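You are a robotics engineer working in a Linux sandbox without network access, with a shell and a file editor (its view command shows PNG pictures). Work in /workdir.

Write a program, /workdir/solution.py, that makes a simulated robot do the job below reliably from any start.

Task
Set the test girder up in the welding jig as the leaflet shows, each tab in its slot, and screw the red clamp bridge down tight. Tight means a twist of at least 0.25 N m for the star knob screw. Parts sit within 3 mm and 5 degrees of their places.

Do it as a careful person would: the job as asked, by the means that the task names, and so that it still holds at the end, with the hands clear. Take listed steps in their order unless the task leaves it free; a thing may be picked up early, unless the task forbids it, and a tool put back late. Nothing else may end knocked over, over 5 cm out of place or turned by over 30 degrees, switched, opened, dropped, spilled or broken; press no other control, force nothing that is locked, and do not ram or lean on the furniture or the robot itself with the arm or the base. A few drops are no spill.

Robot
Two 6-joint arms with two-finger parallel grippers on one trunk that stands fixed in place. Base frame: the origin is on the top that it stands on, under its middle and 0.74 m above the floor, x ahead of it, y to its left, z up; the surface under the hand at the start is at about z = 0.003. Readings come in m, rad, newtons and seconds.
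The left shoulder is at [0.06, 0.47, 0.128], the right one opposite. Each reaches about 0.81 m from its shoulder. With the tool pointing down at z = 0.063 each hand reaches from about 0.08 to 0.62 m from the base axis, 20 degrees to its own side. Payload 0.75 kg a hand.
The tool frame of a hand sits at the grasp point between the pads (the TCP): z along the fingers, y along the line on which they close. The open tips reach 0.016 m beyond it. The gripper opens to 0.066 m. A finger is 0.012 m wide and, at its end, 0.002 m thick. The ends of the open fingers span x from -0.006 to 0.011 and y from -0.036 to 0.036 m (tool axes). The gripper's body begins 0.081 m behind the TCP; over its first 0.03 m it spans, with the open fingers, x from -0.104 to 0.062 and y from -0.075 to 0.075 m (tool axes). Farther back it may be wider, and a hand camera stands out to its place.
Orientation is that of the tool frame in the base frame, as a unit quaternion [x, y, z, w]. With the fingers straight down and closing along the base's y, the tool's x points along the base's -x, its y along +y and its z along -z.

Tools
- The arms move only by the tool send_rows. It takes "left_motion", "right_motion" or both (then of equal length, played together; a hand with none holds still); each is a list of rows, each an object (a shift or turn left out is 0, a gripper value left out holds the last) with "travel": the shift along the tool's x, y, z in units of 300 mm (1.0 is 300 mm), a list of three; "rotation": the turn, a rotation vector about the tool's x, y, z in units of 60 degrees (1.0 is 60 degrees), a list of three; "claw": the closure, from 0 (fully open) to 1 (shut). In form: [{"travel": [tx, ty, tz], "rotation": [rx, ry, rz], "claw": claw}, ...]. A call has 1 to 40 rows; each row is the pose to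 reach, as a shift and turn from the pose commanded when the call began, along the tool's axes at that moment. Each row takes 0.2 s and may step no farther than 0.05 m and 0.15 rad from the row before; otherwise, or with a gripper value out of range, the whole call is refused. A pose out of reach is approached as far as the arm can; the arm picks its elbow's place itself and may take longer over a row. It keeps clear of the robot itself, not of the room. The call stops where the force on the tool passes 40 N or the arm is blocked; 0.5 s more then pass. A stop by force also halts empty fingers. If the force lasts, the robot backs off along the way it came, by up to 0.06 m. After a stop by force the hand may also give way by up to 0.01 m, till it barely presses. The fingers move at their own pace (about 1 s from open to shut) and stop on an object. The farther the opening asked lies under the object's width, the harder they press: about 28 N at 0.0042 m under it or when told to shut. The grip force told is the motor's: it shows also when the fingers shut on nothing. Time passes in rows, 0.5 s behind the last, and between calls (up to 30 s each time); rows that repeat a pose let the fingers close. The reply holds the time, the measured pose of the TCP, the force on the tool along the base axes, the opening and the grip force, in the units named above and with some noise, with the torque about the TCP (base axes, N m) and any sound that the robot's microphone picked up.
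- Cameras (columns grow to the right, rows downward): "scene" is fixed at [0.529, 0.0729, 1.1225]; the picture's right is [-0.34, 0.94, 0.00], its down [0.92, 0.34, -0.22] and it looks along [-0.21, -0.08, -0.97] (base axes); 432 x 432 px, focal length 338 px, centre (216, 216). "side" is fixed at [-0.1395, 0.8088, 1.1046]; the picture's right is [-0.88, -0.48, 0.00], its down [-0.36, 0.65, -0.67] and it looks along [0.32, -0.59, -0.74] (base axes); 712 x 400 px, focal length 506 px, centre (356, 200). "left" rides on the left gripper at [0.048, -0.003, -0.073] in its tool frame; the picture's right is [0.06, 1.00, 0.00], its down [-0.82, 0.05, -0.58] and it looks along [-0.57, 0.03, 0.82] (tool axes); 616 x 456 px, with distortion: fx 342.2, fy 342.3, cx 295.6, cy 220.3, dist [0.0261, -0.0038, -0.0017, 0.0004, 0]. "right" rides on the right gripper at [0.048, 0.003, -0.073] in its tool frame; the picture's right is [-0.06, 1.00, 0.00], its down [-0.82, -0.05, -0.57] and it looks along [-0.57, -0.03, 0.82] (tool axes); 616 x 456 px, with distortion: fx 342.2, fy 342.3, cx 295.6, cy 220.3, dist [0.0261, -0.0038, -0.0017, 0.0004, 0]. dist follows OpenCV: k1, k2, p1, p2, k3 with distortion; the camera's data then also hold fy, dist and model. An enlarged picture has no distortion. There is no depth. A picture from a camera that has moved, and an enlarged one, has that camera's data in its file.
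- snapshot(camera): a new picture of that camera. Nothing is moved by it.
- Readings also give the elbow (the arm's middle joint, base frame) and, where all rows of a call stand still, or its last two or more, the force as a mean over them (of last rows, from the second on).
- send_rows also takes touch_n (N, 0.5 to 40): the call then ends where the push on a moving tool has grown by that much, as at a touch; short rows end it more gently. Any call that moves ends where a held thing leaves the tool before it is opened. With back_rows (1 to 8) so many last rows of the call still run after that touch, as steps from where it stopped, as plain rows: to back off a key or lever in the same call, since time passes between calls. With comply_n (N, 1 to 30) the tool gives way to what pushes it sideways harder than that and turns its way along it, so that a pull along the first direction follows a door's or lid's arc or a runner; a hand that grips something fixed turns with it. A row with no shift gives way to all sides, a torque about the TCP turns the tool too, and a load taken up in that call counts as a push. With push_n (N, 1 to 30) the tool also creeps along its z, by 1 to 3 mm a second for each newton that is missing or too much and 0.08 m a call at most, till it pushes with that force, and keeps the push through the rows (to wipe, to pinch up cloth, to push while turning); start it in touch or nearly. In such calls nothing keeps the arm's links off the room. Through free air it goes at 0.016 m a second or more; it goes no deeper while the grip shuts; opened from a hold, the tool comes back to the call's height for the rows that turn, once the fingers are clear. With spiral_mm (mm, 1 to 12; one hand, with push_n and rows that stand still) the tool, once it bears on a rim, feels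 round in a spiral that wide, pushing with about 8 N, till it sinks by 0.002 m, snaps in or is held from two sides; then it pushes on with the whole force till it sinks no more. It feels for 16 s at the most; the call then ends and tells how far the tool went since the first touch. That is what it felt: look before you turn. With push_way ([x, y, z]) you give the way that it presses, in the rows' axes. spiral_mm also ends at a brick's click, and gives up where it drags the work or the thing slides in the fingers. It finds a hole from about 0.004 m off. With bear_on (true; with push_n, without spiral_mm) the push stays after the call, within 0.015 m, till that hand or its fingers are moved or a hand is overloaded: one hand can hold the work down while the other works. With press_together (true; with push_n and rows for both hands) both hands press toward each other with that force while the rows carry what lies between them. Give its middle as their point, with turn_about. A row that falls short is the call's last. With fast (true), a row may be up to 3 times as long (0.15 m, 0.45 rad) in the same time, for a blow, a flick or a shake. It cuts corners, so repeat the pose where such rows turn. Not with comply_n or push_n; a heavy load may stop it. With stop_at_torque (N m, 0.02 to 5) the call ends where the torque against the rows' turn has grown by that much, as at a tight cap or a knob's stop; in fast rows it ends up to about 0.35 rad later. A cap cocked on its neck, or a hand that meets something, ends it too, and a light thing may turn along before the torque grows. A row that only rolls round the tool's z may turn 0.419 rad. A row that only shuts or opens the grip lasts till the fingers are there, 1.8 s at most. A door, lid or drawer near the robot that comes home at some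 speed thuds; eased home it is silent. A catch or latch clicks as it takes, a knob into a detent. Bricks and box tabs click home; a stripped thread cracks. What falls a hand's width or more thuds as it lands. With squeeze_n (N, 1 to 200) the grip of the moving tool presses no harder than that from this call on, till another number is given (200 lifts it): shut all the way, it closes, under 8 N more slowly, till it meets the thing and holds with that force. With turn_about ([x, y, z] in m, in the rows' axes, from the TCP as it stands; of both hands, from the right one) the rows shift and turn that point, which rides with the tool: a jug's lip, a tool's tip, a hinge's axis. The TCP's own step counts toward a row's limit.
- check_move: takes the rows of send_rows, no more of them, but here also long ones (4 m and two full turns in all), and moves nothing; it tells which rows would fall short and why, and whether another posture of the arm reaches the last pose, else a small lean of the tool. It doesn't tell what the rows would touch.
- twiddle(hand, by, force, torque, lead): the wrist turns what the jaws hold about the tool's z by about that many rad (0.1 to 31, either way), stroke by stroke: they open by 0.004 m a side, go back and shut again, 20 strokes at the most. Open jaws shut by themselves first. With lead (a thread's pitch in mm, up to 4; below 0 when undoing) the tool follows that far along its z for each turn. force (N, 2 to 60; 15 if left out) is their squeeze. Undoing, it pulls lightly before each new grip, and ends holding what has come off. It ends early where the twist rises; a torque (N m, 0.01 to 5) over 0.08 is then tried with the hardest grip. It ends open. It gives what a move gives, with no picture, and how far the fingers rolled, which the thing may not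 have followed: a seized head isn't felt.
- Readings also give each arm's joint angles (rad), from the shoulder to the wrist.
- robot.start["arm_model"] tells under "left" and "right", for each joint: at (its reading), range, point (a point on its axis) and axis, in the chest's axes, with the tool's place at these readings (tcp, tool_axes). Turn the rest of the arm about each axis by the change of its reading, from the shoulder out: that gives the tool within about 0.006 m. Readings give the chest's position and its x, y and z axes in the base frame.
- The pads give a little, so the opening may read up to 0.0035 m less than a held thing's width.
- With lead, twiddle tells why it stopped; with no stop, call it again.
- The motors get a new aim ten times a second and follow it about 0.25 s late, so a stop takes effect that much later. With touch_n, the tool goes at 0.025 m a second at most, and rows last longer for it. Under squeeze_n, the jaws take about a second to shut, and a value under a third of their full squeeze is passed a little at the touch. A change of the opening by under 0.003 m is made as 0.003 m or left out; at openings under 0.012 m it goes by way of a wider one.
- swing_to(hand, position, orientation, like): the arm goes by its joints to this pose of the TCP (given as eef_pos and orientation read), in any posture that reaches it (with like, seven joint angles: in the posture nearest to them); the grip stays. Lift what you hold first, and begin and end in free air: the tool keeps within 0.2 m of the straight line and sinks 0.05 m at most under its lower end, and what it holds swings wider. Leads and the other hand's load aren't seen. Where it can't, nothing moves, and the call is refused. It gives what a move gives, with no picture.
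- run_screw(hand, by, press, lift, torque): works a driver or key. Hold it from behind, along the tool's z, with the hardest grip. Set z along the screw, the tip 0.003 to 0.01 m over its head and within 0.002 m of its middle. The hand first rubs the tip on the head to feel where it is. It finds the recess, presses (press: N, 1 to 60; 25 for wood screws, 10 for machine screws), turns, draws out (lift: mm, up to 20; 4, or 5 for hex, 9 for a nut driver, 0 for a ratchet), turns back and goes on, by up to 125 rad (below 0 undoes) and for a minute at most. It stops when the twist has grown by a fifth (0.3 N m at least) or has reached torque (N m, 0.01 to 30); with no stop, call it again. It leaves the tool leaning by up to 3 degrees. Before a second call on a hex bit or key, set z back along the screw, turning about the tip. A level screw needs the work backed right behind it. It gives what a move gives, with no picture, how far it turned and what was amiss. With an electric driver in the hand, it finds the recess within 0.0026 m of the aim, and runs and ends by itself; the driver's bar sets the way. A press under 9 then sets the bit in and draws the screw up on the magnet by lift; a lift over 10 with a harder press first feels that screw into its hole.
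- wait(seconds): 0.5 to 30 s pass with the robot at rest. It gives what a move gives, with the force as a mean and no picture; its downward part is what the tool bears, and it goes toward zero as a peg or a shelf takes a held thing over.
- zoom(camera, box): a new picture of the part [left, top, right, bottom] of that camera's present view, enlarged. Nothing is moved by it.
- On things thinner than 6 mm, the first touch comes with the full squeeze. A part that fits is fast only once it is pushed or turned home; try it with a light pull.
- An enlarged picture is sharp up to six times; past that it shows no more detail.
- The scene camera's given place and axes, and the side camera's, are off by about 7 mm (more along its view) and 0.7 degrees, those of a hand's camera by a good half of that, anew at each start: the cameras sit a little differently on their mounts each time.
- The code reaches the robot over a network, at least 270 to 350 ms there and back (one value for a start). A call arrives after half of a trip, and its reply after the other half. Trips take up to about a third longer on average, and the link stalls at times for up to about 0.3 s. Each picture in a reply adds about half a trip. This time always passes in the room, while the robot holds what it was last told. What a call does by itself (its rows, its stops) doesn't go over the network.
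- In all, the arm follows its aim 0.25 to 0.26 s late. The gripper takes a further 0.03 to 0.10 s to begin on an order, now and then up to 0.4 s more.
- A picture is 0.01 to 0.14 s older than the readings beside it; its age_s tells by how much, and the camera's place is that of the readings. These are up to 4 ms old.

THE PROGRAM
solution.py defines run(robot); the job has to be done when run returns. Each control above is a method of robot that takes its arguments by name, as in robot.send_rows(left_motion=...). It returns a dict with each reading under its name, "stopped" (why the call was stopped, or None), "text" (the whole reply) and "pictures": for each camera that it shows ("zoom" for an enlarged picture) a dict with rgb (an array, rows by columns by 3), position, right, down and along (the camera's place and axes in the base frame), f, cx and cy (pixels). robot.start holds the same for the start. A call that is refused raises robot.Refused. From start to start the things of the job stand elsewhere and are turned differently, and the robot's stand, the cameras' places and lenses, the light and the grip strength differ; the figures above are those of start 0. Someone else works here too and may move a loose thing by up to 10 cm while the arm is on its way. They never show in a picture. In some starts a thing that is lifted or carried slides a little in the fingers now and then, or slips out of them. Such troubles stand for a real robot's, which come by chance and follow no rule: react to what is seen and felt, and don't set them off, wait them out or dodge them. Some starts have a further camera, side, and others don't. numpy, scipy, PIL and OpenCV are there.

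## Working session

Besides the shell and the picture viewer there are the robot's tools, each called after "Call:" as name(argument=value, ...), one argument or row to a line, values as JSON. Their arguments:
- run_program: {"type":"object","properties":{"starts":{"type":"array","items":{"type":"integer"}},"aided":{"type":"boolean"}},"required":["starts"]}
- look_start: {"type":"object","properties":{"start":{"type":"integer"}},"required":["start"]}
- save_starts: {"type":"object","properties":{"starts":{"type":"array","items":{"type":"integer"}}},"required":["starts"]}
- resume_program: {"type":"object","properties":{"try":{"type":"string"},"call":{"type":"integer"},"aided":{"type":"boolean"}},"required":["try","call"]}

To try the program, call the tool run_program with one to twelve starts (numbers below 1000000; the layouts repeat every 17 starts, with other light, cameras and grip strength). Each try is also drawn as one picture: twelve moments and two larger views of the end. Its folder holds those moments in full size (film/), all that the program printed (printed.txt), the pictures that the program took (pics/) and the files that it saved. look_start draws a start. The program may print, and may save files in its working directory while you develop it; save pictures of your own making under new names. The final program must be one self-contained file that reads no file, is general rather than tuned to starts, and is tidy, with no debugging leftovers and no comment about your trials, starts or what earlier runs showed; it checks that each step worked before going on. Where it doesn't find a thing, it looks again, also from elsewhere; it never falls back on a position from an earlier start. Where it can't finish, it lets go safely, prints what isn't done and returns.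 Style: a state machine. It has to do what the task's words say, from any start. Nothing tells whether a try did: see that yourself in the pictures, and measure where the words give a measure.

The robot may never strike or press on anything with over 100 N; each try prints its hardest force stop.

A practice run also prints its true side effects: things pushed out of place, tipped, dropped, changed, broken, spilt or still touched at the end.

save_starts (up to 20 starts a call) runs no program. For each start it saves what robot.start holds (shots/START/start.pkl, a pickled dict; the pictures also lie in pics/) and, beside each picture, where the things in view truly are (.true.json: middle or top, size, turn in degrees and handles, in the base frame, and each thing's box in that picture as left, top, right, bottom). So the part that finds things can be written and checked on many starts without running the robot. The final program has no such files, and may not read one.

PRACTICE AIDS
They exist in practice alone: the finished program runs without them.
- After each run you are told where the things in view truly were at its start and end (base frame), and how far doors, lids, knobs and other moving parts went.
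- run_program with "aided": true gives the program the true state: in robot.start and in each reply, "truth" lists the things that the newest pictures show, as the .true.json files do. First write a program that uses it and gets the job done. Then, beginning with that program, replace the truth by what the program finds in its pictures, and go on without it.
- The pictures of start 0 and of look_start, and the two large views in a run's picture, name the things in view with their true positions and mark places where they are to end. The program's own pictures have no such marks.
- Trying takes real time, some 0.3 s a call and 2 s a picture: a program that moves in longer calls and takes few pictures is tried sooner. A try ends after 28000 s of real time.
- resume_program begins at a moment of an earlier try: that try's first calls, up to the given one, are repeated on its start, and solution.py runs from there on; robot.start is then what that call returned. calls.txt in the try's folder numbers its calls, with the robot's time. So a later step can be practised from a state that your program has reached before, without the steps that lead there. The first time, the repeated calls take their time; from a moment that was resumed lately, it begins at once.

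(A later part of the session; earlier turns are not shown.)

```bash
cd /workdir; cat src/d_vision.py
```

```text
from c_models import *  # dev

# ---------------------------------------------------------------- pictures


def tint(paint, rgb):
    """How strongly colours show a paint; only differences and thresholds have a meaning."""
    r, g, b = np.moveaxis(np.asarray(rgb, np.float32), -1, 0)
    top = np.maximum(np.maximum(r, g), b) + 20
    if paint == YELLOW:
        return (np.minimum(r, g) - b) / top
    if paint == GREEN:
        return (g - np.maximum(r, b)) / top * 1.5
    if paint == RED:
        return (r - np.maximum(g, b)) / top
    if paint == WOOD:
        return (r - b) / top
    return -0.4 * np.log(top)


def contrast(change):
    grey = change.mean(-1, keepdims=True)
    return np.sqrt(grey[..., 0] ** 2 + 3 * ((change - grey) ** 2).mean(-1))


class View:
    """One picture with its camera; `pose` is the best guess of where that camera was."""

    def __init__(self, picture):
        self.rgb = picture["rgb"].astype(np.float32)
        self.height, self.width = self.rgb.shape[:2]
        self.focal = np.array([picture["f"], picture.get("fy", picture["f"])])
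        self.centre = np.array([picture["cx"], picture["cy"]]) - 0.5
        self.dist = np.array(picture.get("dist", np.zeros(5)), float)
        self.given = pose(picture["position"], axes_from(picture["down"], picture["along"]))
        self.pose = self.given
        self.smooth = cv2.GaussianBlur(self.rgb, (0, 0), 0.6)
        self.dark = np.percentile(tint(BLACK, self.smooth[::4, ::4]), 25) + 0.3
        self.blind = []

    @property
    def eye(self):
        return self.pose[:3, 3]

    def project(self, points):
        p = apply(inv(self.pose), points)
        depth = p[..., 2]
        x, y = np.moveaxis(np.clip(p[..., :2] / np.maximum(depth, 1e-4)[..., None], -2, 2), -1, 0)
        k1, k2, p1, p2, k3 = self.dist
        r2 = x * x + y * y
        gain = 1 + r2 * (k1 + r2 * (k2 + r2 * k3))
        bent = np.stack([x * gain + 2 * p1 * x * y + p2 * (r2 + 2 * x * x),
                         y * gain + p1 * (r2 + 2 * y * y) + 2 * p2 * x * y], -1)
        return np.where(depth[..., None] > 0.01, bent * self.focal + self.centre, -1e4)

    def on_level(self, pixels, z):
        flat = (np.reshape(pixels, (-1, 1, 2)) - self.centre) / self.focal
        flat = cv2.undistortPoints(flat.astype(float), np.eye(3), self.dist)[:, 0]
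        rays = np.column_stack([flat, np.ones(len(flat))]) @ self.pose[:3, :3].T
        return self.eye + rays * ((z - self.eye[2]) / np.minimum(rays[:, 2], -1e-3))[:, None]

    def inside(self, pixels, border=3):
        return ((pixels > border) & (pixels < (self.width - 1 - border, self.height - 1 - border))).all(-1)

    def colours(self, pixels):
        grid = np.atleast_2d(pixels[..., 0]).astype(np.float32), np.atleast_2d(pixels[..., 1]).astype(np.float32)
        out = cv2.remap(self.smooth, *grid, cv2.INTER_LINEAR, borderMode=cv2.BORDER_REPLICATE)
        return out.reshape(pixels.shape[:-1] + (3,))

    def shows(self, paint, rgb):
        """Which of these colours of the picture may be the paint."""
        return tint(paint, rgb) > {PLAIN: -np.inf, YELLOW: 0.33, GREEN: 0.15, BLACK: self.dark}.get(paint, 0.245)

    def sees(self, points, others=()):
        """Which points are in the picture and not hidden."""
        seen = self.inside(self.project(points))
        for bodies, grown in ((self.blind, 1.5 * MM), (others, -0.25 * MM)):
            for body in bodies:
                seen[seen] = ~body.hides(self.eye, points[seen], grown)
        return seen


def mosaic(whole, tiles, factor):
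    """One sharp view from a picture and enlarged parts of it."""
    lens = np.array([[whole["f"], 0, whole["cx"]], [0, whole.get("fy", whole["f"]), whole["cy"]], [0, 0, 1]])
    flat = cv2.undistort(whole["rgb"], lens, np.array(whole.get("dist", np.zeros(5)), float))
    rgb = cv2.resize(flat, None, fx=factor, fy=factor, interpolation=cv2.INTER_CUBIC).astype(np.float32)
    for tile in tiles:
        scale = whole["f"] * factor / tile["f"]
        shift = np.array([whole["cx"], whole["cy"]]) * factor - 0.5 - (np.array([tile["cx"], tile["cy"]]) - 0.5) * scale
        layers = np.dstack([tile["rgb"], np.ones(tile["rgb"].shape[:2])]).astype(np.float32)
        layers = cv2.warpAffine(layers, np.column_stack([np.eye(2) * scale, shift]), rgb.shape[1::-1])
        covered = layers[..., 3] > 0.9
        patch = layers[covered][:, :3] / layers[covered][:, 3:]
        rgb[covered] = patch * np.median((rgb[covered][::7] + 1) / (patch[::7] + 1), axis=0)
    return View(dict(whole, rgb=rgb, f=lens[0, 0] * factor, fy=lens[1, 1] * factor, cx=whole["cx"] * factor,
                     cy=whole["cy"] * factor, dist=np.zeros(5)))


def edge_rows(view, bodies):
    """Edge samples that face the camera: point, tangent, inward, paint, weight, body, pitch."""
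    rows = []
    for index, body in enumerate(bodies):
        s = body.shape.outline(apply(inv(body.pose), view.eye))
        turn = body.pose[:3, :3].T
        rows.append(np.column_stack([apply(body.pose, s[:, :3]), s[:, 3:6] @ turn, s[:, 6:9] @ turn, s[:, 9:],
                                     np.full(len(s), index), np.full(len(s), body.shape.pitch * MM)]))
    return np.vstack(rows)


def drawn(view, rows):
    """Where edge samples lie in a picture, their inward normals there and their weights."""
    pixels, ahead, within = view.project(rows[:, :3] + np.stack([0 * rows[:, 3:6], rows[:, 3:6], rows[:, 6:9]]) * 1e-5)
    along = (ahead - pixels) / 1e-5
    normal = units(along)[:, ::-1] * (1, -1)
    normal *= np.where(((within - pixels) * normal).sum(1) < 0, -1, 1)[:, None]
    return pixels, normal, rows[:, 10] * np.clip(np.linalg.norm(along, axis=1) * rows[:, 12], 0.3, 6) / 6


class Edges:
    """The visible edge samples of some bodies, and the pictures' steps of colour near each of them."""

    def __init__(self, views, bodies, others):
        parts = []
        for number, view in enumerate(views):
            rows = edge_rows(view, bodies)
            rows = rows[view.sees(rows[:, :3], list(bodies) + list(others))]
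            pixels, normal, weight = drawn(view, rows)
            pull = ((view.project(rows[:, :3] + np.eye(3)[:, None] * 1e-5) - pixels) * normal).sum(2).T / 1e-5
            parts.append((rows, pixels, normal, weight, pull, np.full(len(rows), number)))
        rows, self.pixels, self.normal, self.weight, self.pull, self.source = map(np.concatenate, zip(*parts))
        self.views, self.points, self.paint, self.owner = views, rows[:, :3], rows[:, 9], rows[:, 11]

    def slopes(self, pivot):
        """How far each sample moves across its edge, in pixels, for a nudge about the pivot."""
        return np.hstack([self.pull, np.cross(self.points - pivot, self.pull)])

    def search(self, reach):
        """Find the strongest steps within `reach` pixels: their offsets and how well each suits its edge."""
        steps = np.arange(-reach - 3, reach + 3.01, 0.5 if reach < 8 else 1.0)
        stride = steps[1] - steps[0]
        line = self.pixels[:, None] + steps[:, None] * self.normal[:, None]
        along = self.normal[:, None, ::-1] * (1, -1)
        strips, inside = np.zeros((3, *line.shape[:2], 3), np.float32), np.zeros(line.shape[:2], bool)
        for number in set(self.source):
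            rows, view = self.source == number, self.views[number]
            strips[:, rows] = [view.colours(line[rows] + k * along[rows]) for k in (-1.5, 0, 1.5)]
            inside[rows] = view.inside(line[rows], 1)
        profile = strips.mean(0)
        k = round(1 / stride)
        across = contrast(np.roll(profile, -k, 1) - np.roll(profile, k, 1)) / 2
        lengthwise = contrast(strips[2] - strips[0]) / 3
        before, after = np.roll(across, 1, 1), np.roll(across, -1, 1)
        level = 1.5 + 0.03 * profile.mean(2)
        clean = np.maximum(across - 1.5 * lengthwise, 0) ** 2
        quality = clean / (clean + level ** 2) * (0.7 + 0.3 * clean / (clean + 16 * level ** 2))
        quality *= (across >= before) & (across > after) & (np.abs(steps) <= reach) & inside
        for paint in set(self.paint) - {PLAIN}:
            rows = self.paint == paint
            shade = tint(paint, profile[rows])
            rise = np.roll(shade, -2 * k, 1) - np.roll(shade, 2 * k, 1)
            quality[rows] *= np.clip(0.1 + rise / 0.15, 0.1, 1)
        best = np.argsort(-quality, axis=1)[:, :4 + reach // 5]
        fine = 0.5 * (before - after) / np.minimum(before - 2 * across + after, -1e-6)
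        self.offset = np.take_along_axis(steps + np.clip(fine, -0.5, 0.5) * stride, best, 1)
        self.quality = np.take_along_axis(quality, best, 1)

    def match(self, moved, blur):
        """For samples moved across their edges: how well each is borne out, and the offset it is drawn to."""
        fit = self.quality * np.exp(-0.5 * ((self.offset - moved[:, None]) / blur) ** 2)
        best = fit.argmax(1)[:, None]
        return np.take_along_axis(fit, best, 1)[:, 0], np.take_along_axis(self.offset, best, 1)[:, 0]

    def table(self, rows, reach, blur):
        grid = np.arange(-reach, reach + 1)
        fit = self.quality[rows, :, None] * np.exp(-0.5 * ((self.offset[rows, :, None] - grid) / blur) ** 2)
        return np.pad(fit.max(1) * self.weight[rows, None], ((0, 0), (1, 1))).astype(np.float32)


class Fit:
    """The nudge about `pivot` that lays some bodies on pictures, its covariance and its support (0 to 1)."""

    def __init__(self, pivot, cov):
        self.pivot, self.cov, self.step = pivot, cov, np.zeros(6)
        self.support = self.amount = self.strain = 0.0

    def moved(self, at):
        return nudged(at, self.step, self.pivot)

    def unmoved(self, at):
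        return inv(self.moved(np.eye(4))) @ at


def spread(shift, turn, axes=np.eye(3)):
    """A covariance of nudges from standard deviations in mm and degrees along the given axes."""
    both = np.kron(np.eye(2), axes)
    return both @ np.diag(np.r_[np.ones(3) * shift * MM, np.ones(3) * turn * DEG] ** 2) @ both.T


def repivot(cov, old, new):
    carry = np.eye(6)
    carry[:3, 3:] = np.cross(np.eye(3), new - old).T
    return carry @ cov @ carry.T


def align(views, bodies, others, pivot, cov):
    """Nudge the bodies, as one and within the covariance, until their edges lie on those of the views."""
    fit = Fit(pivot, cov)
    root = np.linalg.cholesky(cov + np.eye(6) * 1e-14)
    guess = np.zeros(6)
    for stage, blurs in enumerate([(2.5, 2, 1.5, 1.2, 1), (1.5, 1.2, 1, 1), (1, 0.8, 0.8, 0.8)]):
        edges = Edges(views, [Body(b.shape, fit.moved(b.pose)) for b in bodies], others)
        if len(edges.points) < 8:
            return Fit(pivot, cov)
        slopes = edges.slopes(pivot + fit.step[:3]) @ root
        if stage == 0:
            reach = int(np.clip(2.7 * np.percentile(np.linalg.norm(slopes, axis=1), 80), 4, 40))
            edges.search(reach)
            starts = coarse_starts(edges, slopes, reach)
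        else:
            edges.search(7 - 2 * stage)
            starts = [guess]
        _, guess, firmness, borne = max((refine(edges, slopes, guess, s, blurs) for s in starts), key=lambda t: t[0])
        fit.step = root @ guess
    fit.cov = root @ np.linalg.inv(firmness) @ root.T
    fit.amount = float(edges.weight @ borne)
    fit.support = fit.amount / edges.weight.sum()
    fit.strain = norm(guess)
    return fit


def coarse_starts(edges, slopes, reach):
    """The most promising nudges, in units of their standard deviations, out of many random ones."""
    rng = np.random.default_rng(0)
    rows = rng.permutation(len(slopes))[:350]
    slopes = slopes[rows].astype(np.float32)
    pool = np.vstack([np.zeros(6), rng.normal(size=(300 if reach < 7 else 2500, 6))])
    scale = len(edges.weight) / len(rows)
    for blur, width, keep in ((max(1.5, reach / 7), 0.3, 25), (max(1.3, reach / 14), 0.12, 12), (1.3, 0, 6)):
        table = edges.table(rows, reach, blur)
        cells = np.clip(np.rint(pool.astype(np.float32) @ slopes.T).astype(int) + reach + 1, 0, 2 * reach + 2)
        score = scale * table[np.arange(len(rows)), cells].sum(1) - 0.5 * (pool ** 2).sum(1)
        kept = []
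        for i in np.argsort(-score)[:200]:
            if len(kept) < keep and (np.abs(cells[kept] - cells[i]).mean(1) > 0.7 * blur).all():
                kept.append(i)
        pool = pool[kept]
        if width:
            pool = np.vstack([pool, np.repeat(pool, 40, 0) + rng.normal(size=(40 * len(pool), 6)) * width])
    return list(pool)


def refine(edges, slopes, base, guess, blurs):
    for blur in blurs:
        borne, target = edges.match(slopes @ (guess - base), blur)
        weight = edges.weight * borne / 0.7 ** 2
        firmness = np.eye(6) + slopes.T @ (slopes * weight[:, None])
        guess = np.linalg.solve(firmness, slopes.T @ (weight * (target + slopes @ base)))
    borne, _ = edges.match(slopes @ (guess - base), 1.2)
    return edges.weight @ borne - 0.5 * guess @ guess, guess, firmness, borne


# ---------------------------------------------------------------- finding things anywhere in a picture

def overall(borne, weight, paint):
    """The mean support of edge samples, which is high only where both plain and painted ones are borne out."""
    groups = np.column_stack([paint == PLAIN, paint != PLAIN]) * weight[:, None]
    sums = groups.sum(0) + 1e-9
    return np.exp(np.log(borne @ (groups / sums) + 0.01) @ (sums / sums.sum()))


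class Chart:
    """For each paint and each of 16 directions, a coarse map of how well the picture shows such an edge."""

    RIM = 160

    def __init__(self, view, shrink):
        self.shrink = min(1.0, shrink)
        small = cv2.resize(view.rgb, None, fx=self.shrink, fy=self.shrink, interpolation=cv2.INTER_AREA)
        self.rgb = cv2.GaussianBlur(small, (0, 0), 0.6)

    def cells(self, pixels):
        return np.rint((pixels + 0.5) * self.shrink - 0.5).astype(int)

    def layers(self, paint):
        if paint == PLAIN:
            down, right = np.gradient(self.rgb, axis=(0, 1))
            strongest = (down ** 2 + right ** 2).argmax(2)[..., None]
            down, right = (np.take_along_axis(part, strongest, 2)[..., 0] for part in (down, right))
            level = 2.5 + 0.04 * self.rgb.mean(2)
        else:
            down, right = np.gradient(tint(paint, self.rgb))
            level = 0.04
        size = np.hypot(down, right) + 1e-9
        strength = size ** 2 / (size ** 2 + level ** 2) * 255
        out = []
        for way in np.arange(16) * math.pi / 8:
            facing = (right * math.cos(way) + down * math.sin(way)) / size
            layer = (strength * (facing if paint == PLAIN else np.maximum(facing, 0)) ** 8).astype(np.uint8)
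            out.append(np.pad(cv2.GaussianBlur(layer, (0, 0), 0.7), self.RIM))
        return out


def hunt(view, shape, spot, rests, centre, radius, others, paint=None, levels=(0.0,), most=12):
    """The likeliest poses of a shape that lies within the radius of a place, the best first."""
    step = float(np.clip(shape.radius / 38, 2 * MM, 4.5 * MM))
    distance = norm(view.eye - centre)
    chart = Chart(view, distance / view.focal[0] / step)
    paints = sorted(set(shape.samples[:, 15]) | {PLAIN} | {flank[4] for flank in shape.flanks})
    maps = np.array([chart.layers(p) for p in paints])
    strides = np.array(maps.strides)
    allowed = cv2.dilate(view.shows(shape.paint if paint is None else paint, chart.rgb).astype(np.uint8), np.ones((3, 3)))
    pixels = (np.argwhere(allowed)[:, ::-1] + 0.5) / chart.shrink - 0.5
    found = []
    for (rest, period), level in itertools.product(rests if len(pixels) else (), levels):
        places = view.on_level(pixels, level + apply(rest, spot)[2])
        places = places[(np.linalg.norm((places - centre)[:, :2], axis=1) < radius) & (np.abs(places[:, 0] - 0.33) < 0.45)]
        places = places[view.sees(places, others)]
        side = distance * min(1 / 9, 3 * step / np.ptp(shape.hull @ rest[2, :3]))
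        patches = np.unique(np.floor(places[:, :2] / side), axis=0, return_inverse=True)[1].ravel()
        for patch in range(patches.max() + 1 if len(places) else 0):
            group = places[patches == patch]
            middle = group.mean(0)
            cells = (chart.cells(view.project(group)) + chart.RIM) @ strides[:1:-1]
            for yaw in np.arange(0, max(period, 1e-3), min(20 * DEG, 2.2 * step / shape.radius)):
                body = Body(shape, yawed((middle[0], middle[1], level), yaw) @ rest)
                rows = edge_rows(view, [body])
                rows = rows[::len(rows) // 90 + 1]
                rows = rows[~body.hides(view.eye, rows[:, :3])]
                where, normal, weight = drawn(view, rows)
                reach = np.rint((where - view.project(middle)) * chart.shrink).clip(1 - chart.RIM, chart.RIM - 1)
                way = np.rint(np.arctan2(normal[:, 1], normal[:, 0]) * 8 / math.pi) % 16
                offsets = np.column_stack([np.searchsorted(paints, rows[:, 9]), way, reach[:, ::-1]]) @ strides
                score = overall(maps.ravel()[cells[:, None] + offsets.astype(int)], weight, rows[:, 9]) / 255
                for _ in range(2):
                    best = score.argmax()
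                    found.append((score[best], shifted(body.pose, group[best] - middle)))
                    score[np.linalg.norm(group - group[best], axis=1) < 25 * MM] = 0
    kept = []
    for score, guess in sorted(found, key=lambda entry: -entry[0]):
        if len(kept) == most or score < 0.05:
            break
        place = apply(guess, spot)
        near = [k for k in kept if norm((apply(k, spot) - place)[:2]) < max(20 * MM, shape.radius / 5)]
        if len(near) < 3 and all(np.abs(k[:3, :3] - guess[:3, :3]).max() > 0.3 for k in near):
            kept.append(guess)
    return kept


def explained(view, bodies):
    """A mask of the pixels on the edges of known bodies."""
    mask = np.zeros((view.height, view.width), np.uint8)
    edges = Edges([view], [body for body in bodies if len(body.shape.samples)], [])
    for pixel, normal, weight in zip(edges.pixels, edges.normal, np.linalg.norm(edges.pull, axis=1)):
        along = normal[::-1] * (1, -1) * weight * 2 * MM
        cv2.line(mask, np.rint(pixel - along).astype(int), np.rint(pixel + along).astype(int), 1, 4)
    return mask > 0


def credit(view, body, others, taken):
    """How well a view bears a body out, from 0 to 1, by its colour and by edges that are not taken by others."""
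    edges = Edges([view], [body], others)
    if len(edges.points) < 8:
        return 0.0
    edges.search(3)
    borne = edges.match(np.zeros(len(edges.points)), 1.2)[0]
    weight = edges.weight * np.where(taken[tuple(np.rint(edges.pixels).astype(int).T[::-1])], 0.1, 1)
    whole = drawn(view, edge_rows(view, [body]))[2].sum()
    merit = overall(borne, weight, edges.paint) * min(1.0, weight.sum() / (0.45 * whole))
    filling = apply(body.pose, body.shape.filling)
    colours = view.colours(view.project(filling[view.sees(filling, others)]))
    if body.shape.paint != PLAIN:
        merit *= min(1.0, view.shows(body.shape.paint, colours).mean() / 0.6) if colours.size else 0
    return merit


def ring_pairs(view, jig=None):
    """The jig's coloured rings in its own frame and their pixels, by their pattern; a rough pose narrows the search."""
    model = np.array(DISC_HOLES + INSERTS + [STUD_HOLE]) @ (1, 1j) * MM
    pixels, green = [], []
    for paint in (YELLOW, GREEN):
        outlines, _ = cv2.findContours(view.shows(paint, view.smooth).astype(np.uint8), cv2.RETR_EXTERNAL,
                                       cv2.CHAIN_APPROX_NONE)
        for outline in outlines:
            outline = outline[:, 0].astype(float)
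            size = np.ptp(view.on_level(outline, JIG_TOP)[:, :2], axis=0)
            if size.min() > 11 * MM and size.max() < 36 * MM:
                pixels.append((outline.min(0) + outline.max(0)) / 2)
                green.append(paint == GREEN)
    if len(pixels) < 5:
        return None
    pixels = np.array(pixels)
    seen = view.on_level(pixels, JIG_TOP)[:, :2] @ (1, 1j)
    unlike = np.array(green) != (np.arange(9) == 8)[:, None]
    best = (0, None)
    for a, b in itertools.combinations(range(9), 2):
        turn = (seen[None] - seen[:, None]) / (model[b] - model[a])
        fair = (np.abs(np.abs(turn) - 1) < (0.06 if jig is None else 0.25)) & ~unlike[a][:, None] & ~unlike[b]
        if jig is not None:
            fair &= np.abs(np.angle(turn / (jig[0, 0] + 1j * jig[1, 0]))) < 40 * DEG
        for i, j in np.argwhere(fair):
            miss = np.abs((seen[i] + turn[i, j] * (model - model[a]))[:, None] - seen) + unlike
            score = np.exp(-(miss.min(1) / ((5 if jig is None else 12) * MM)) ** 2)
            if score.sum() > best[0]:
                best = (score.sum(), score > 0.1, miss.argmin(1))
    if best[0] < 5:
        return None
    _, good, match = best
    return np.column_stack([model.real, model.imag, np.zeros(9)])[good], pixels[match[good]]


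def fit_points(view, points, pixels, pivot, cov):
    """The nudge, within the covariance, that lays points on their pixels."""
    fit = Fit(pivot, cov)

    def miss(step):
        return (view.project(apply(nudged(np.eye(4), step, pivot), points)) - pixels).ravel() / 1.5

    for _ in range(8):
        error = miss(fit.step)
        slopes = np.column_stack([(miss(fit.step + 1e-6 * axis) - error) / 1e-6 for axis in np.eye(6)])
        fit.cov = np.linalg.inv(np.linalg.inv(cov) + slopes.T @ slopes)
        fit.step = fit.cov @ slopes.T @ (slopes @ fit.step - error)
    return fit
```

```bash
cd /workdir; cat src/e_arm.py src/f_world.py
```

```text
from d_vision import *  # dev

# ---------------------------------------------------------------- one arm

OPEN = 66 * MM
PINCH = np.array([4, 0, 12]) * MM
WAIST_INWARD, WAIST_OUTWARD = 1.345, 1.13
# Standard deviations of what is unknown: joint offsets, sag, the base's shift and tilt, the camera's mount.
FAULTS = np.r_[np.array([3, 3, 3, 3, 3, 6, 0.2, 0.2, 0.4, 0.4]) * DEG, np.array([20, 20, 4]) * MM, 0.6 * DEG,
               0.6 * DEG, np.full(3, 3 * MM), np.full(3, 0.4 * DEG)]
# How far the command leads a joint that comes to rest going down, and going up.
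FRICTION = np.array([(-2, -34, -8, -4, -6, -4), (2, 7, 8, 4, 6, 4)]) * 1e-3


class Arm:
    """Moves one arm, and learns where its camera and fingers truly are for given joint readings."""

    def __init__(self, robot, hand):
        self.robot, self.hand = robot, hand
        self.chain = Chain(robot.start["arm_model"][hand], np.array(robot.start["chest position"]))
        self.side = np.sign(self.chain.shoulder[1])
        self.limits = self.chain.range.copy()
        self.limits[0] = sorted((-self.side * WAIST_INWARD, self.side * WAIST_OUTWARD))
        self.limits[4, 0] = 0.12
        self.limits[2, 0] = self.chain.crook + 0.15
        self.read(robot.start)
        self.command, self.lead, self.heading = self.q, FRICTION.copy(), np.ones(6, int)
        self.lens = View(robot.start["pictures"][hand])
        self.mount = inv(read_pose(robot.start, hand)) @ self.lens.given
        self.eye, self.eye_cov = self.mount, spread(3, 0.3)
        self.sightings, self.load, self.hold = [], None, None
        self.believe(np.zeros(len(FAULTS)), np.diag(FAULTS ** 2))

    def read(self, reply):
        self.q = self.chain.inverse(read_pose(reply, self.hand), self.chain.joints(reply[self.hand + "_joint angles"]))
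        if self.q is None:
            self.q = self.chain.joints(reply[self.hand + "_joint angles"])
        self.width = reply[self.hand + "_gripper_width"]

    # -- the learnt model

    def believe(self, faults, cov):
        self.faults, self.cov = faults, cov
        self.base = nudged(np.eye(4), np.r_[faults[10:15], 0], self.chain.shoulder)
        self.bracket = nudged(self.mount, faults[15:])

    def weights(self, q):
        """The rough torque of gravity on the four middle joints."""
        tool, points, axes = self.chain.frames(q)
        masses = ((8, (points[1] + points[2]) / 2, 2), (7, (points[2] + points[3]) / 2, 3),
                  (9, points[3] + tool[:3, 2] * 0.09, 5))
        torque = np.zeros(6)
        for weight, centre, count in masses:
            arm = centre - points[:count]
            torque[:count] += weight * (arm[:, 0] * axes[:count, 1] - arm[:, 1] * axes[:count, 0])
        return torque[1:5]

    def offsets(self, q):
        return self.faults[:6] + np.r_[0, self.faults[6:10] * self.weights(q), 0]

    def camera(self, q):
        return self.base @ self.chain.forward(q + self.offsets(q)) @ self.bracket

    def tool(self, q=None):
        return self.camera(self.q if q is None else q) @ inv(self.eye)

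    def slopes(self, q):
        """How the camera's pose changes with each of the faults."""
        flange, points, axes = self.chain.frames(q + self.offsets(q))
        flange, points, axes = self.base @ flange, apply(self.base, points), axes @ self.base[:3, :3].T
        eye = apply(flange, self.bracket[:3, 3])
        joints = np.vstack([np.cross(axes, eye - points).T, axes.T])
        tilts = np.vstack([np.cross([X, Y], eye - self.chain.shoulder).T, np.eye(3)[:, :2]])
        return np.hstack([joints, joints[:, 1:5] * self.weights(q), np.eye(6)[:, :3], tilts,
                          np.kron(np.eye(2), flange[:3, :3])])

    def doubt(self, q):
        """The covariance of the camera's pose."""
        slopes = self.slopes(q)
        return slopes @ self.cov @ slopes.T + (spread(1.5, 0.4) if self.load else spread(0.6, 0.15))

    def learn(self, view, cov):
        """Take in a view whose pose has been found from the jig."""
        self.sightings.append((view.q, view.pose, np.linalg.inv(cov + spread(0.25, 0.06))))
        for _ in range(3 if len(self.sightings) < 6 else 1):
            firmness, pull = np.diag(FAULTS ** -2), -self.faults / FAULTS ** 2
            for q, seen, weight in self.sightings:
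                slopes, miss = self.slopes(q), gap(self.camera(q), seen)
                weight = weight / max(1.0, miss @ weight @ miss / 40) if len(self.sightings) > 5 else weight
                firmness = firmness + slopes.T @ weight @ slopes
                pull = pull + slopes.T @ weight @ miss
            cov = np.linalg.inv(firmness)
            self.believe(self.faults + cov @ pull, cov)

    def learn_fingers(self, view):
        """Find from their outline where the fingers lie before the camera."""
        view.blind = []
        tool = view.pose @ inv(self.eye)
        turn = np.kron(np.eye(2), tool[:3, :3])
        fit = align([view], self.fingers(tool, self.width), [], view.eye, turn @ self.eye_cov @ turn.T)
        if fit.support > 0.4:
            self.eye = inv(fit.moved(tool)) @ view.pose
            self.eye_cov = turn.T @ fit.cov @ turn + spread(0.2, 0.03)
        return fit.support > 0.4

    def solve(self, tool, margin=0.06, exact=True):
        """The joint readings that bring the true tool to a pose, or None."""
        q = self.chain.inverse(inv(self.base) @ tool @ self.eye @ inv(self.bracket))
        if q is None:
            return None
        q = q - (self.offsets(q - self.faults[:6]) if exact else self.faults[:6])
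        q[5] = wrap(q[5])
        return q if self.margin(q) >= margin else None

    def margin(self, q):
        return float(min((q - self.limits[:, 0]).min(), (self.limits[:, 1] - q).min()))

    def joints_for(self, tool):
        q = self.solve(tool, 0.0)
        if q is None:
            raise Trouble(f"a pose is out of the {self.hand} arm's reach")
        return q

    # -- its bodies

    @staticmethod
    def fingers(tool, width):
        return [Body(shape, tool @ pose(Y * side * width / 2)) for side, shape in FINGERS.items()]

    def links(self, q):
        """The tool's pose, and the palm, the forearm and the upper arm."""
        flange, points, axes = self.chain.frames(q + self.faults[:6])
        tool = self.base @ flange @ self.bracket @ inv(self.eye)
        limbs = [Body(shape, self.base @ pose(points[i], axes_from(axes[1], points[i + 1] - points[i])))
                 for shape, i in ((FOREARM, 2), (UPPER_ARM, 1))]
        return tool, [Body(PALM, tool)] + limbs

    def bodies(self, q=None, width=None):
        tool, links = self.links(self.q if q is None else q)
        carried = [Body(self.load.shape, tool @ self.hold)] if self.load else []
        return self.fingers(tool, self.width if width is None else width) + carried + links

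    # -- its camera

    def look(self, target=None, size=0.1):
        """A view of the hand's camera; with a target, enlarged to about that size round it."""
        self.lens.pose = self.camera(self.q)
        frame = np.array([self.lens.width, self.lens.height])
        share = 1 if target is None else max(0.2, size * self.lens.focal[1] / norm(target - self.lens.eye) / frame[1])
        if share > 0.85:
            picture = self.robot.snapshot(camera=self.hand)["pictures"][self.hand]
        else:
            corner = np.clip(self.lens.project(target) - frame * share / 2, 0, frame * (1 - share))
            box = [int(v) for v in np.r_[corner, corner + frame * share]]
            picture = self.robot.zoom(camera=self.hand, box=box)["pictures"]["zoom"]
        view = View(picture)
        q = self.chain.inverse(view.given @ inv(self.mount), self.q)
        view.q = self.q if q is None else q
        view.pose = self.camera(view.q)
        view.blind = self.fingers(view.pose @ inv(self.eye), self.width)
        return view

    # -- its moves

    def send(self, commands, claw=None, **options):
        """Play rows that lead through commanded joint angles; returns why they were cut short, if they were."""
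        reply = None
        for first in range(0, len(commands), 40):
            back = inv(self.chain.forward(self.command))
            steps = [back @ self.chain.forward(q) for q in commands[first:first + 40]]
            rows = [{"travel": (step[:3, 3] / 0.3).tolist(), "rotation": (rotvec(step[:3, :3]) / (60 * DEG)).tolist(),
                     **({} if claw is None else {"claw": claw})} for step in steps]
            reply = self.robot.send_rows(**{self.hand + "_motion": rows}, **options)
            self.command = commands[first + len(rows) - 1]
            self.read(reply)
            cut = reply["stopped"] or ("out of reach" in reply["text"] and "out of reach")
            if cut or "push_n" in options:
                self.rebase()
                return cut or None
        return None

    def rebase(self):
        """Take up the command again after the robot has changed it by itself."""
        self.command = self.q + self.lead.mean(0)

    def follow(self, waypoints, stride=0.04):
        """Go through joint waypoints, with each command ahead of its joint by that joint's friction."""
        start, before, commands = self.q, self.heading.copy(), [self.command]
        here, turned = self.q, self.q
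        for q in waypoints:
            heading = np.where(np.abs(q - here) > 7e-4, q > here, self.heading).astype(int)
            turned = np.where(heading != self.heading, here, turned)
            self.heading = heading
            lead = self.lead[heading, range(6)]
            for share in (0.15, 1):
                commands += self.between(commands[-1], here + (q - here) * share + lead, stride)
            here = q
        cut = self.send(commands[1:] + commands[-1:])
        if cut:
            raise Trouble(f"the {self.hand} arm stopped: {cut}")
        moved = (self.q - turned) * (2 * self.heading - 1) > 1e-3
        surprise = (self.command - self.q - self.lead[self.heading, range(6)]) * np.where(moved, 1, 0.7)
        self.lead[self.heading, range(6)] += surprise
        self.lead[1 - self.heading, range(6)] += surprise * np.where(self.heading == before, 1, 0.5)
        band = np.clip(self.lead[1] - self.lead[0], 0.3 * np.ptp(FRICTION, axis=0), 2 * np.ptp(FRICTION, axis=0))
        self.lead[1 - self.heading, range(6)] = self.lead[self.heading, range(6)] + band * (1 - 2 * self.heading)

    def between(self, a, b, stride):
        count = 1
        while True:
            steps = [a + (b - a) * k / count for k in range(count + 1)]
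            poses = [self.chain.forward(q) for q in steps]
            worst = max(max(norm(g[:3]) / stride, norm(g[3:]) / 0.13) for g in map(gap, poses, poses[1:]))
            if worst <= 1:
                return steps[1:]
            count = max(count + 1, int(count * worst))

    def line(self, *tools):
        """Joint waypoints along straight lines from where the tool is through the given poses."""
        out, here = [], self.tool()
        for tool in tools:
            step = gap(here, tool)
            count = int(max(norm(step[:3]) / 0.03, norm(step[3:]) / 0.15)) + 1
            out += [self.joints_for(blend(here, tool, k / count)) for k in range(1, count + 1)]
            here = tool
        if np.abs(np.diff([self.q] + out, axis=0)).max() > 1.2:
            raise Trouble(f"the {self.hand} wrist would have to turn over")
        return out

    def miss(self, tool, point=PINCH):
        """How far a point that rides with the tool is from where that pose would have it."""
        return apply(self.tool(), point) - apply(tool, point)

    def poise(self, tool, way, point=PINCH, within=0.5 * MM, back=8 * MM):
        """Come to a pose exactly, with every joint last moving as it will on the way ahead."""
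        q = self.joints_for(tool)
        behind = self.joints_for(shifted(tool, -way * back)) - q
        behind = np.sign(behind + 1e-4) * np.maximum(np.abs(behind), 3e-3)
        for _ in range(4):
            self.follow([q + behind, q], 0.008)
            miss = self.miss(tool, point)
            if norm(np.cross(miss, way)) < within and abs(miss @ way) < 3 * within:
                break

    def spread_fingers(self, width):
        self.send([self.command], claw=float(np.clip(1 - width / OPEN, 0, 1)))
from e_arm import *  # dev

# ---------------------------------------------------------------- what is known of the table

NEEDED = {DISC: 6, STUD: 1, BOTTOM_FLANGE: 1, WEB: 1, STIFFENER: 4, END_PLATE: 2, TOP_FLANGE: 1, BRIDGE: 1, SCREW: 2}
TABLE, TABLE_RADIUS = np.array([0.3, 0.0, 0.0]), 0.85


class Part(Body):
    """A part with the covariance of its pose; `seat` is its place in the jig once it sits there."""

    def __init__(self, kind, at, cov):
        super().__init__(kind.shape, at, kind.name)
        self.kind, self.cov, self.seat, self.failures = kind, cov, None, 0

    @property
    def spot(self):
        return apply(self.pose, self.kind.spot)

    def loose(self, shift, turn):
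        """A covariance about the spot, without the turn that leaves a round part as it is."""
        cov = spread(shift, turn)
        if self.kind.round:
            keep = np.eye(6)
            keep[3:, 3:] -= np.outer(self.pose[:3, 2], self.pose[:3, 2])
            cov = keep @ cov @ keep
        return cov


def along_ray(eye, point, size):
    ray = np.r_[unit(point - eye) * size * MM, 0, 0, 0]
    return np.outer(ray, ray)


def levelled(at, eye, middle, height):
    """A fixture's pose slid along the line of sight through its middle to the height, and set level."""
    point = apply(at, middle)
    point = eye + (point - eye) * (height + middle[2] - eye[2]) / (point[2] - eye[2])
    return yawed(point, math.atan2(at[1, 0], at[0, 0])) @ pose(-middle)


class World:
    """The fixtures and the parts. The jig fixes the frame: it is taken to stand level where it was first seen."""

    def __init__(self, shoulders):
        self.stand = [Body(POLE, np.eye(4))] + [Body(ARM_BASE, pose(s * (1, 1, 0))) for s in shoulders]
        self.jig = self.rack = self.block = self.leaflet = None
        self.parts = []

    @property
    def fixtures(self):
        return [body for body in (self.jig, self.rack, self.block) if body]

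    def bodies(self, *without):
        known = self.fixtures + [self.leaflet] * bool(self.leaflet) + self.stand + self.parts
        return [body for body in known if body not in without]

    def missing(self, kind):
        return NEEDED[kind] - sum(part.kind is kind for part in self.parts)

    def find_jig(self, view):
        pairs = ring_pairs(view)
        if pairs:
            model, seen = (p[:, :2] @ (1, 1j) for p in (pairs[0], view.on_level(pairs[1], JIG_TOP)))
            turn = np.angle(np.vdot(model - model.mean(), seen - seen.mean()))
            place = seen.mean() - np.exp(1j * turn) * model.mean()
            self.jig = Body(JIG, yawed((place.real, place.imag, JIG_TOP), turn), "jig")

    def anchor(self, view, cov, bodies=()):
        """Correct a view's pose, whose covariance is given, by the jig and by more bodies that are known well."""
        bodies = [self.jig, *bodies]
        fit = align([view], bodies, self.bodies(*bodies), self.jig.place, repivot(cov, view.eye, self.jig.place))
        if fit.amount < 12 or fit.support < 0.3:
            return None
        view.pose = fit.unmoved(view.pose)
        return repivot(fit.cov, fit.pivot, view.eye)

    def find_fixture(self, view, shape, name, spot, paint, least, swing=math.pi):
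        spot, others = np.array(spot) * MM, self.bodies()
        rests, best = [(yawed((0, 0, 0), -swing) @ pose(-spot * (1, 1, 0)), 2 * swing)], (least, None)
        for guess in hunt(view, shape, spot, rests, TABLE, TABLE_RADIUS, others, paint, most=6):
            body = Body(shape, guess)
            cov = spread((4, 4, 1), (0.5, 0.5, 2)) + along_ray(view.eye, body.middle, 6)
            fit = align([view], [body], others, body.middle, cov)
            body = Body(shape, levelled(fit.moved(guess), view.eye, spot, 0), name)
            if fit.support > best[0] and fit.amount > 25 and room([body], self.fixtures, 0) > -5 * MM:
                best = (fit.support, body)
        return best[1]

    def sockets(self, kind):
        """The poses of a part that stands in a hole."""
        jig = [self.jig.pose @ at(*hole) for hole in JIG_HOLES]
        block = [[self.block.pose @ at(*hole) for hole in holes] if self.block else []
                 for holes in (BLOCK_HOLES, SCREW_HOLES)]
        if kind is SCREW:
            return [hole @ at(z=SCREW_STANDS - hole[2, 3] / MM) for hole in block[1]] + [
                hole @ at(z=SCREW_STANDS - 30) for hole in jig]
        return jig + block[0] if kind in (DISC, STUD) else []

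    def settle(self, part, eye):
        """Slide a part along the line of sight until it lies on whatever is under it."""
        ray = (eye - part.spot) / (eye[2] - part.spot[2])
        part.pose = shifted(part.pose, -ray * part.bottom)
        for _ in range(40):
            if room([part], self.fixtures, 0) > -3.5 * MM:
                break
            part.pose = shifted(part.pose, ray * 2 * MM)

    def find(self, view, kind, centre=TABLE, radius=TABLE_RADIUS, most=None):
        """Parts of a kind that a view shows near a place and that are not known yet, the surest first."""
        others = self.bodies()
        near = view.eye[2] < 0.6
        guesses = [(guess, False) for guess in hunt(
            view, kind.shape, kind.spot, kind.rests, centre, radius, others,
            levels=(0, 0.028) if near else (0,), most=9 + 3 * (most or self.missing(kind)))]
        taken = explained(view, others)
        for socket in self.sockets(kind):
            colours = view.colours(view.project(apply(socket, kind.shape.filling)))
            if norm((socket[:3, 3] - centre)[:2]) < radius and view.shows(kind.shape.paint, colours).mean() > 0.35:
                guesses.append((socket, True))
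        scored = []
        for guess, standing in guesses:
            part = Part(kind, guess, None)
            cov = part.loose(2, 4 if kind is SCREW else 1) if standing else part.loose(3, (5, 5, 7))
            cov += along_ray(view.eye, part.spot, 0 if standing else 10)
            fit = align([view], [part], others, part.spot, cov)
            part.pose, part.cov = fit.moved(guess), cov
            usual = standing or guess[2, 2] * kind.rests[0][0][2, 2] > 0.9
            scored.append((credit(view, part, others, taken) * (1 + 0.1 * usual - 0.02 * fit.strain), part, standing))
        found = []
        for merit, part, standing in sorted(scored, key=lambda entry: -entry[0]):
            sight = unit(part.spot - view.eye)
            rivals = [p for p in found + self.parts if norm(np.cross(sight, p.spot - view.eye)) < 16 * MM]
            if merit > SURE and not rivals and all(part.distance(p, 0) > -4 * MM for p in found) and len(found) < (most or self.missing(kind)):
                if not standing and not near:
                    self.settle(part, view.eye)
                part.merit = merit
                found.append(part)
        return found


SURE = 0.4
SCREW_STANDS = 103
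```

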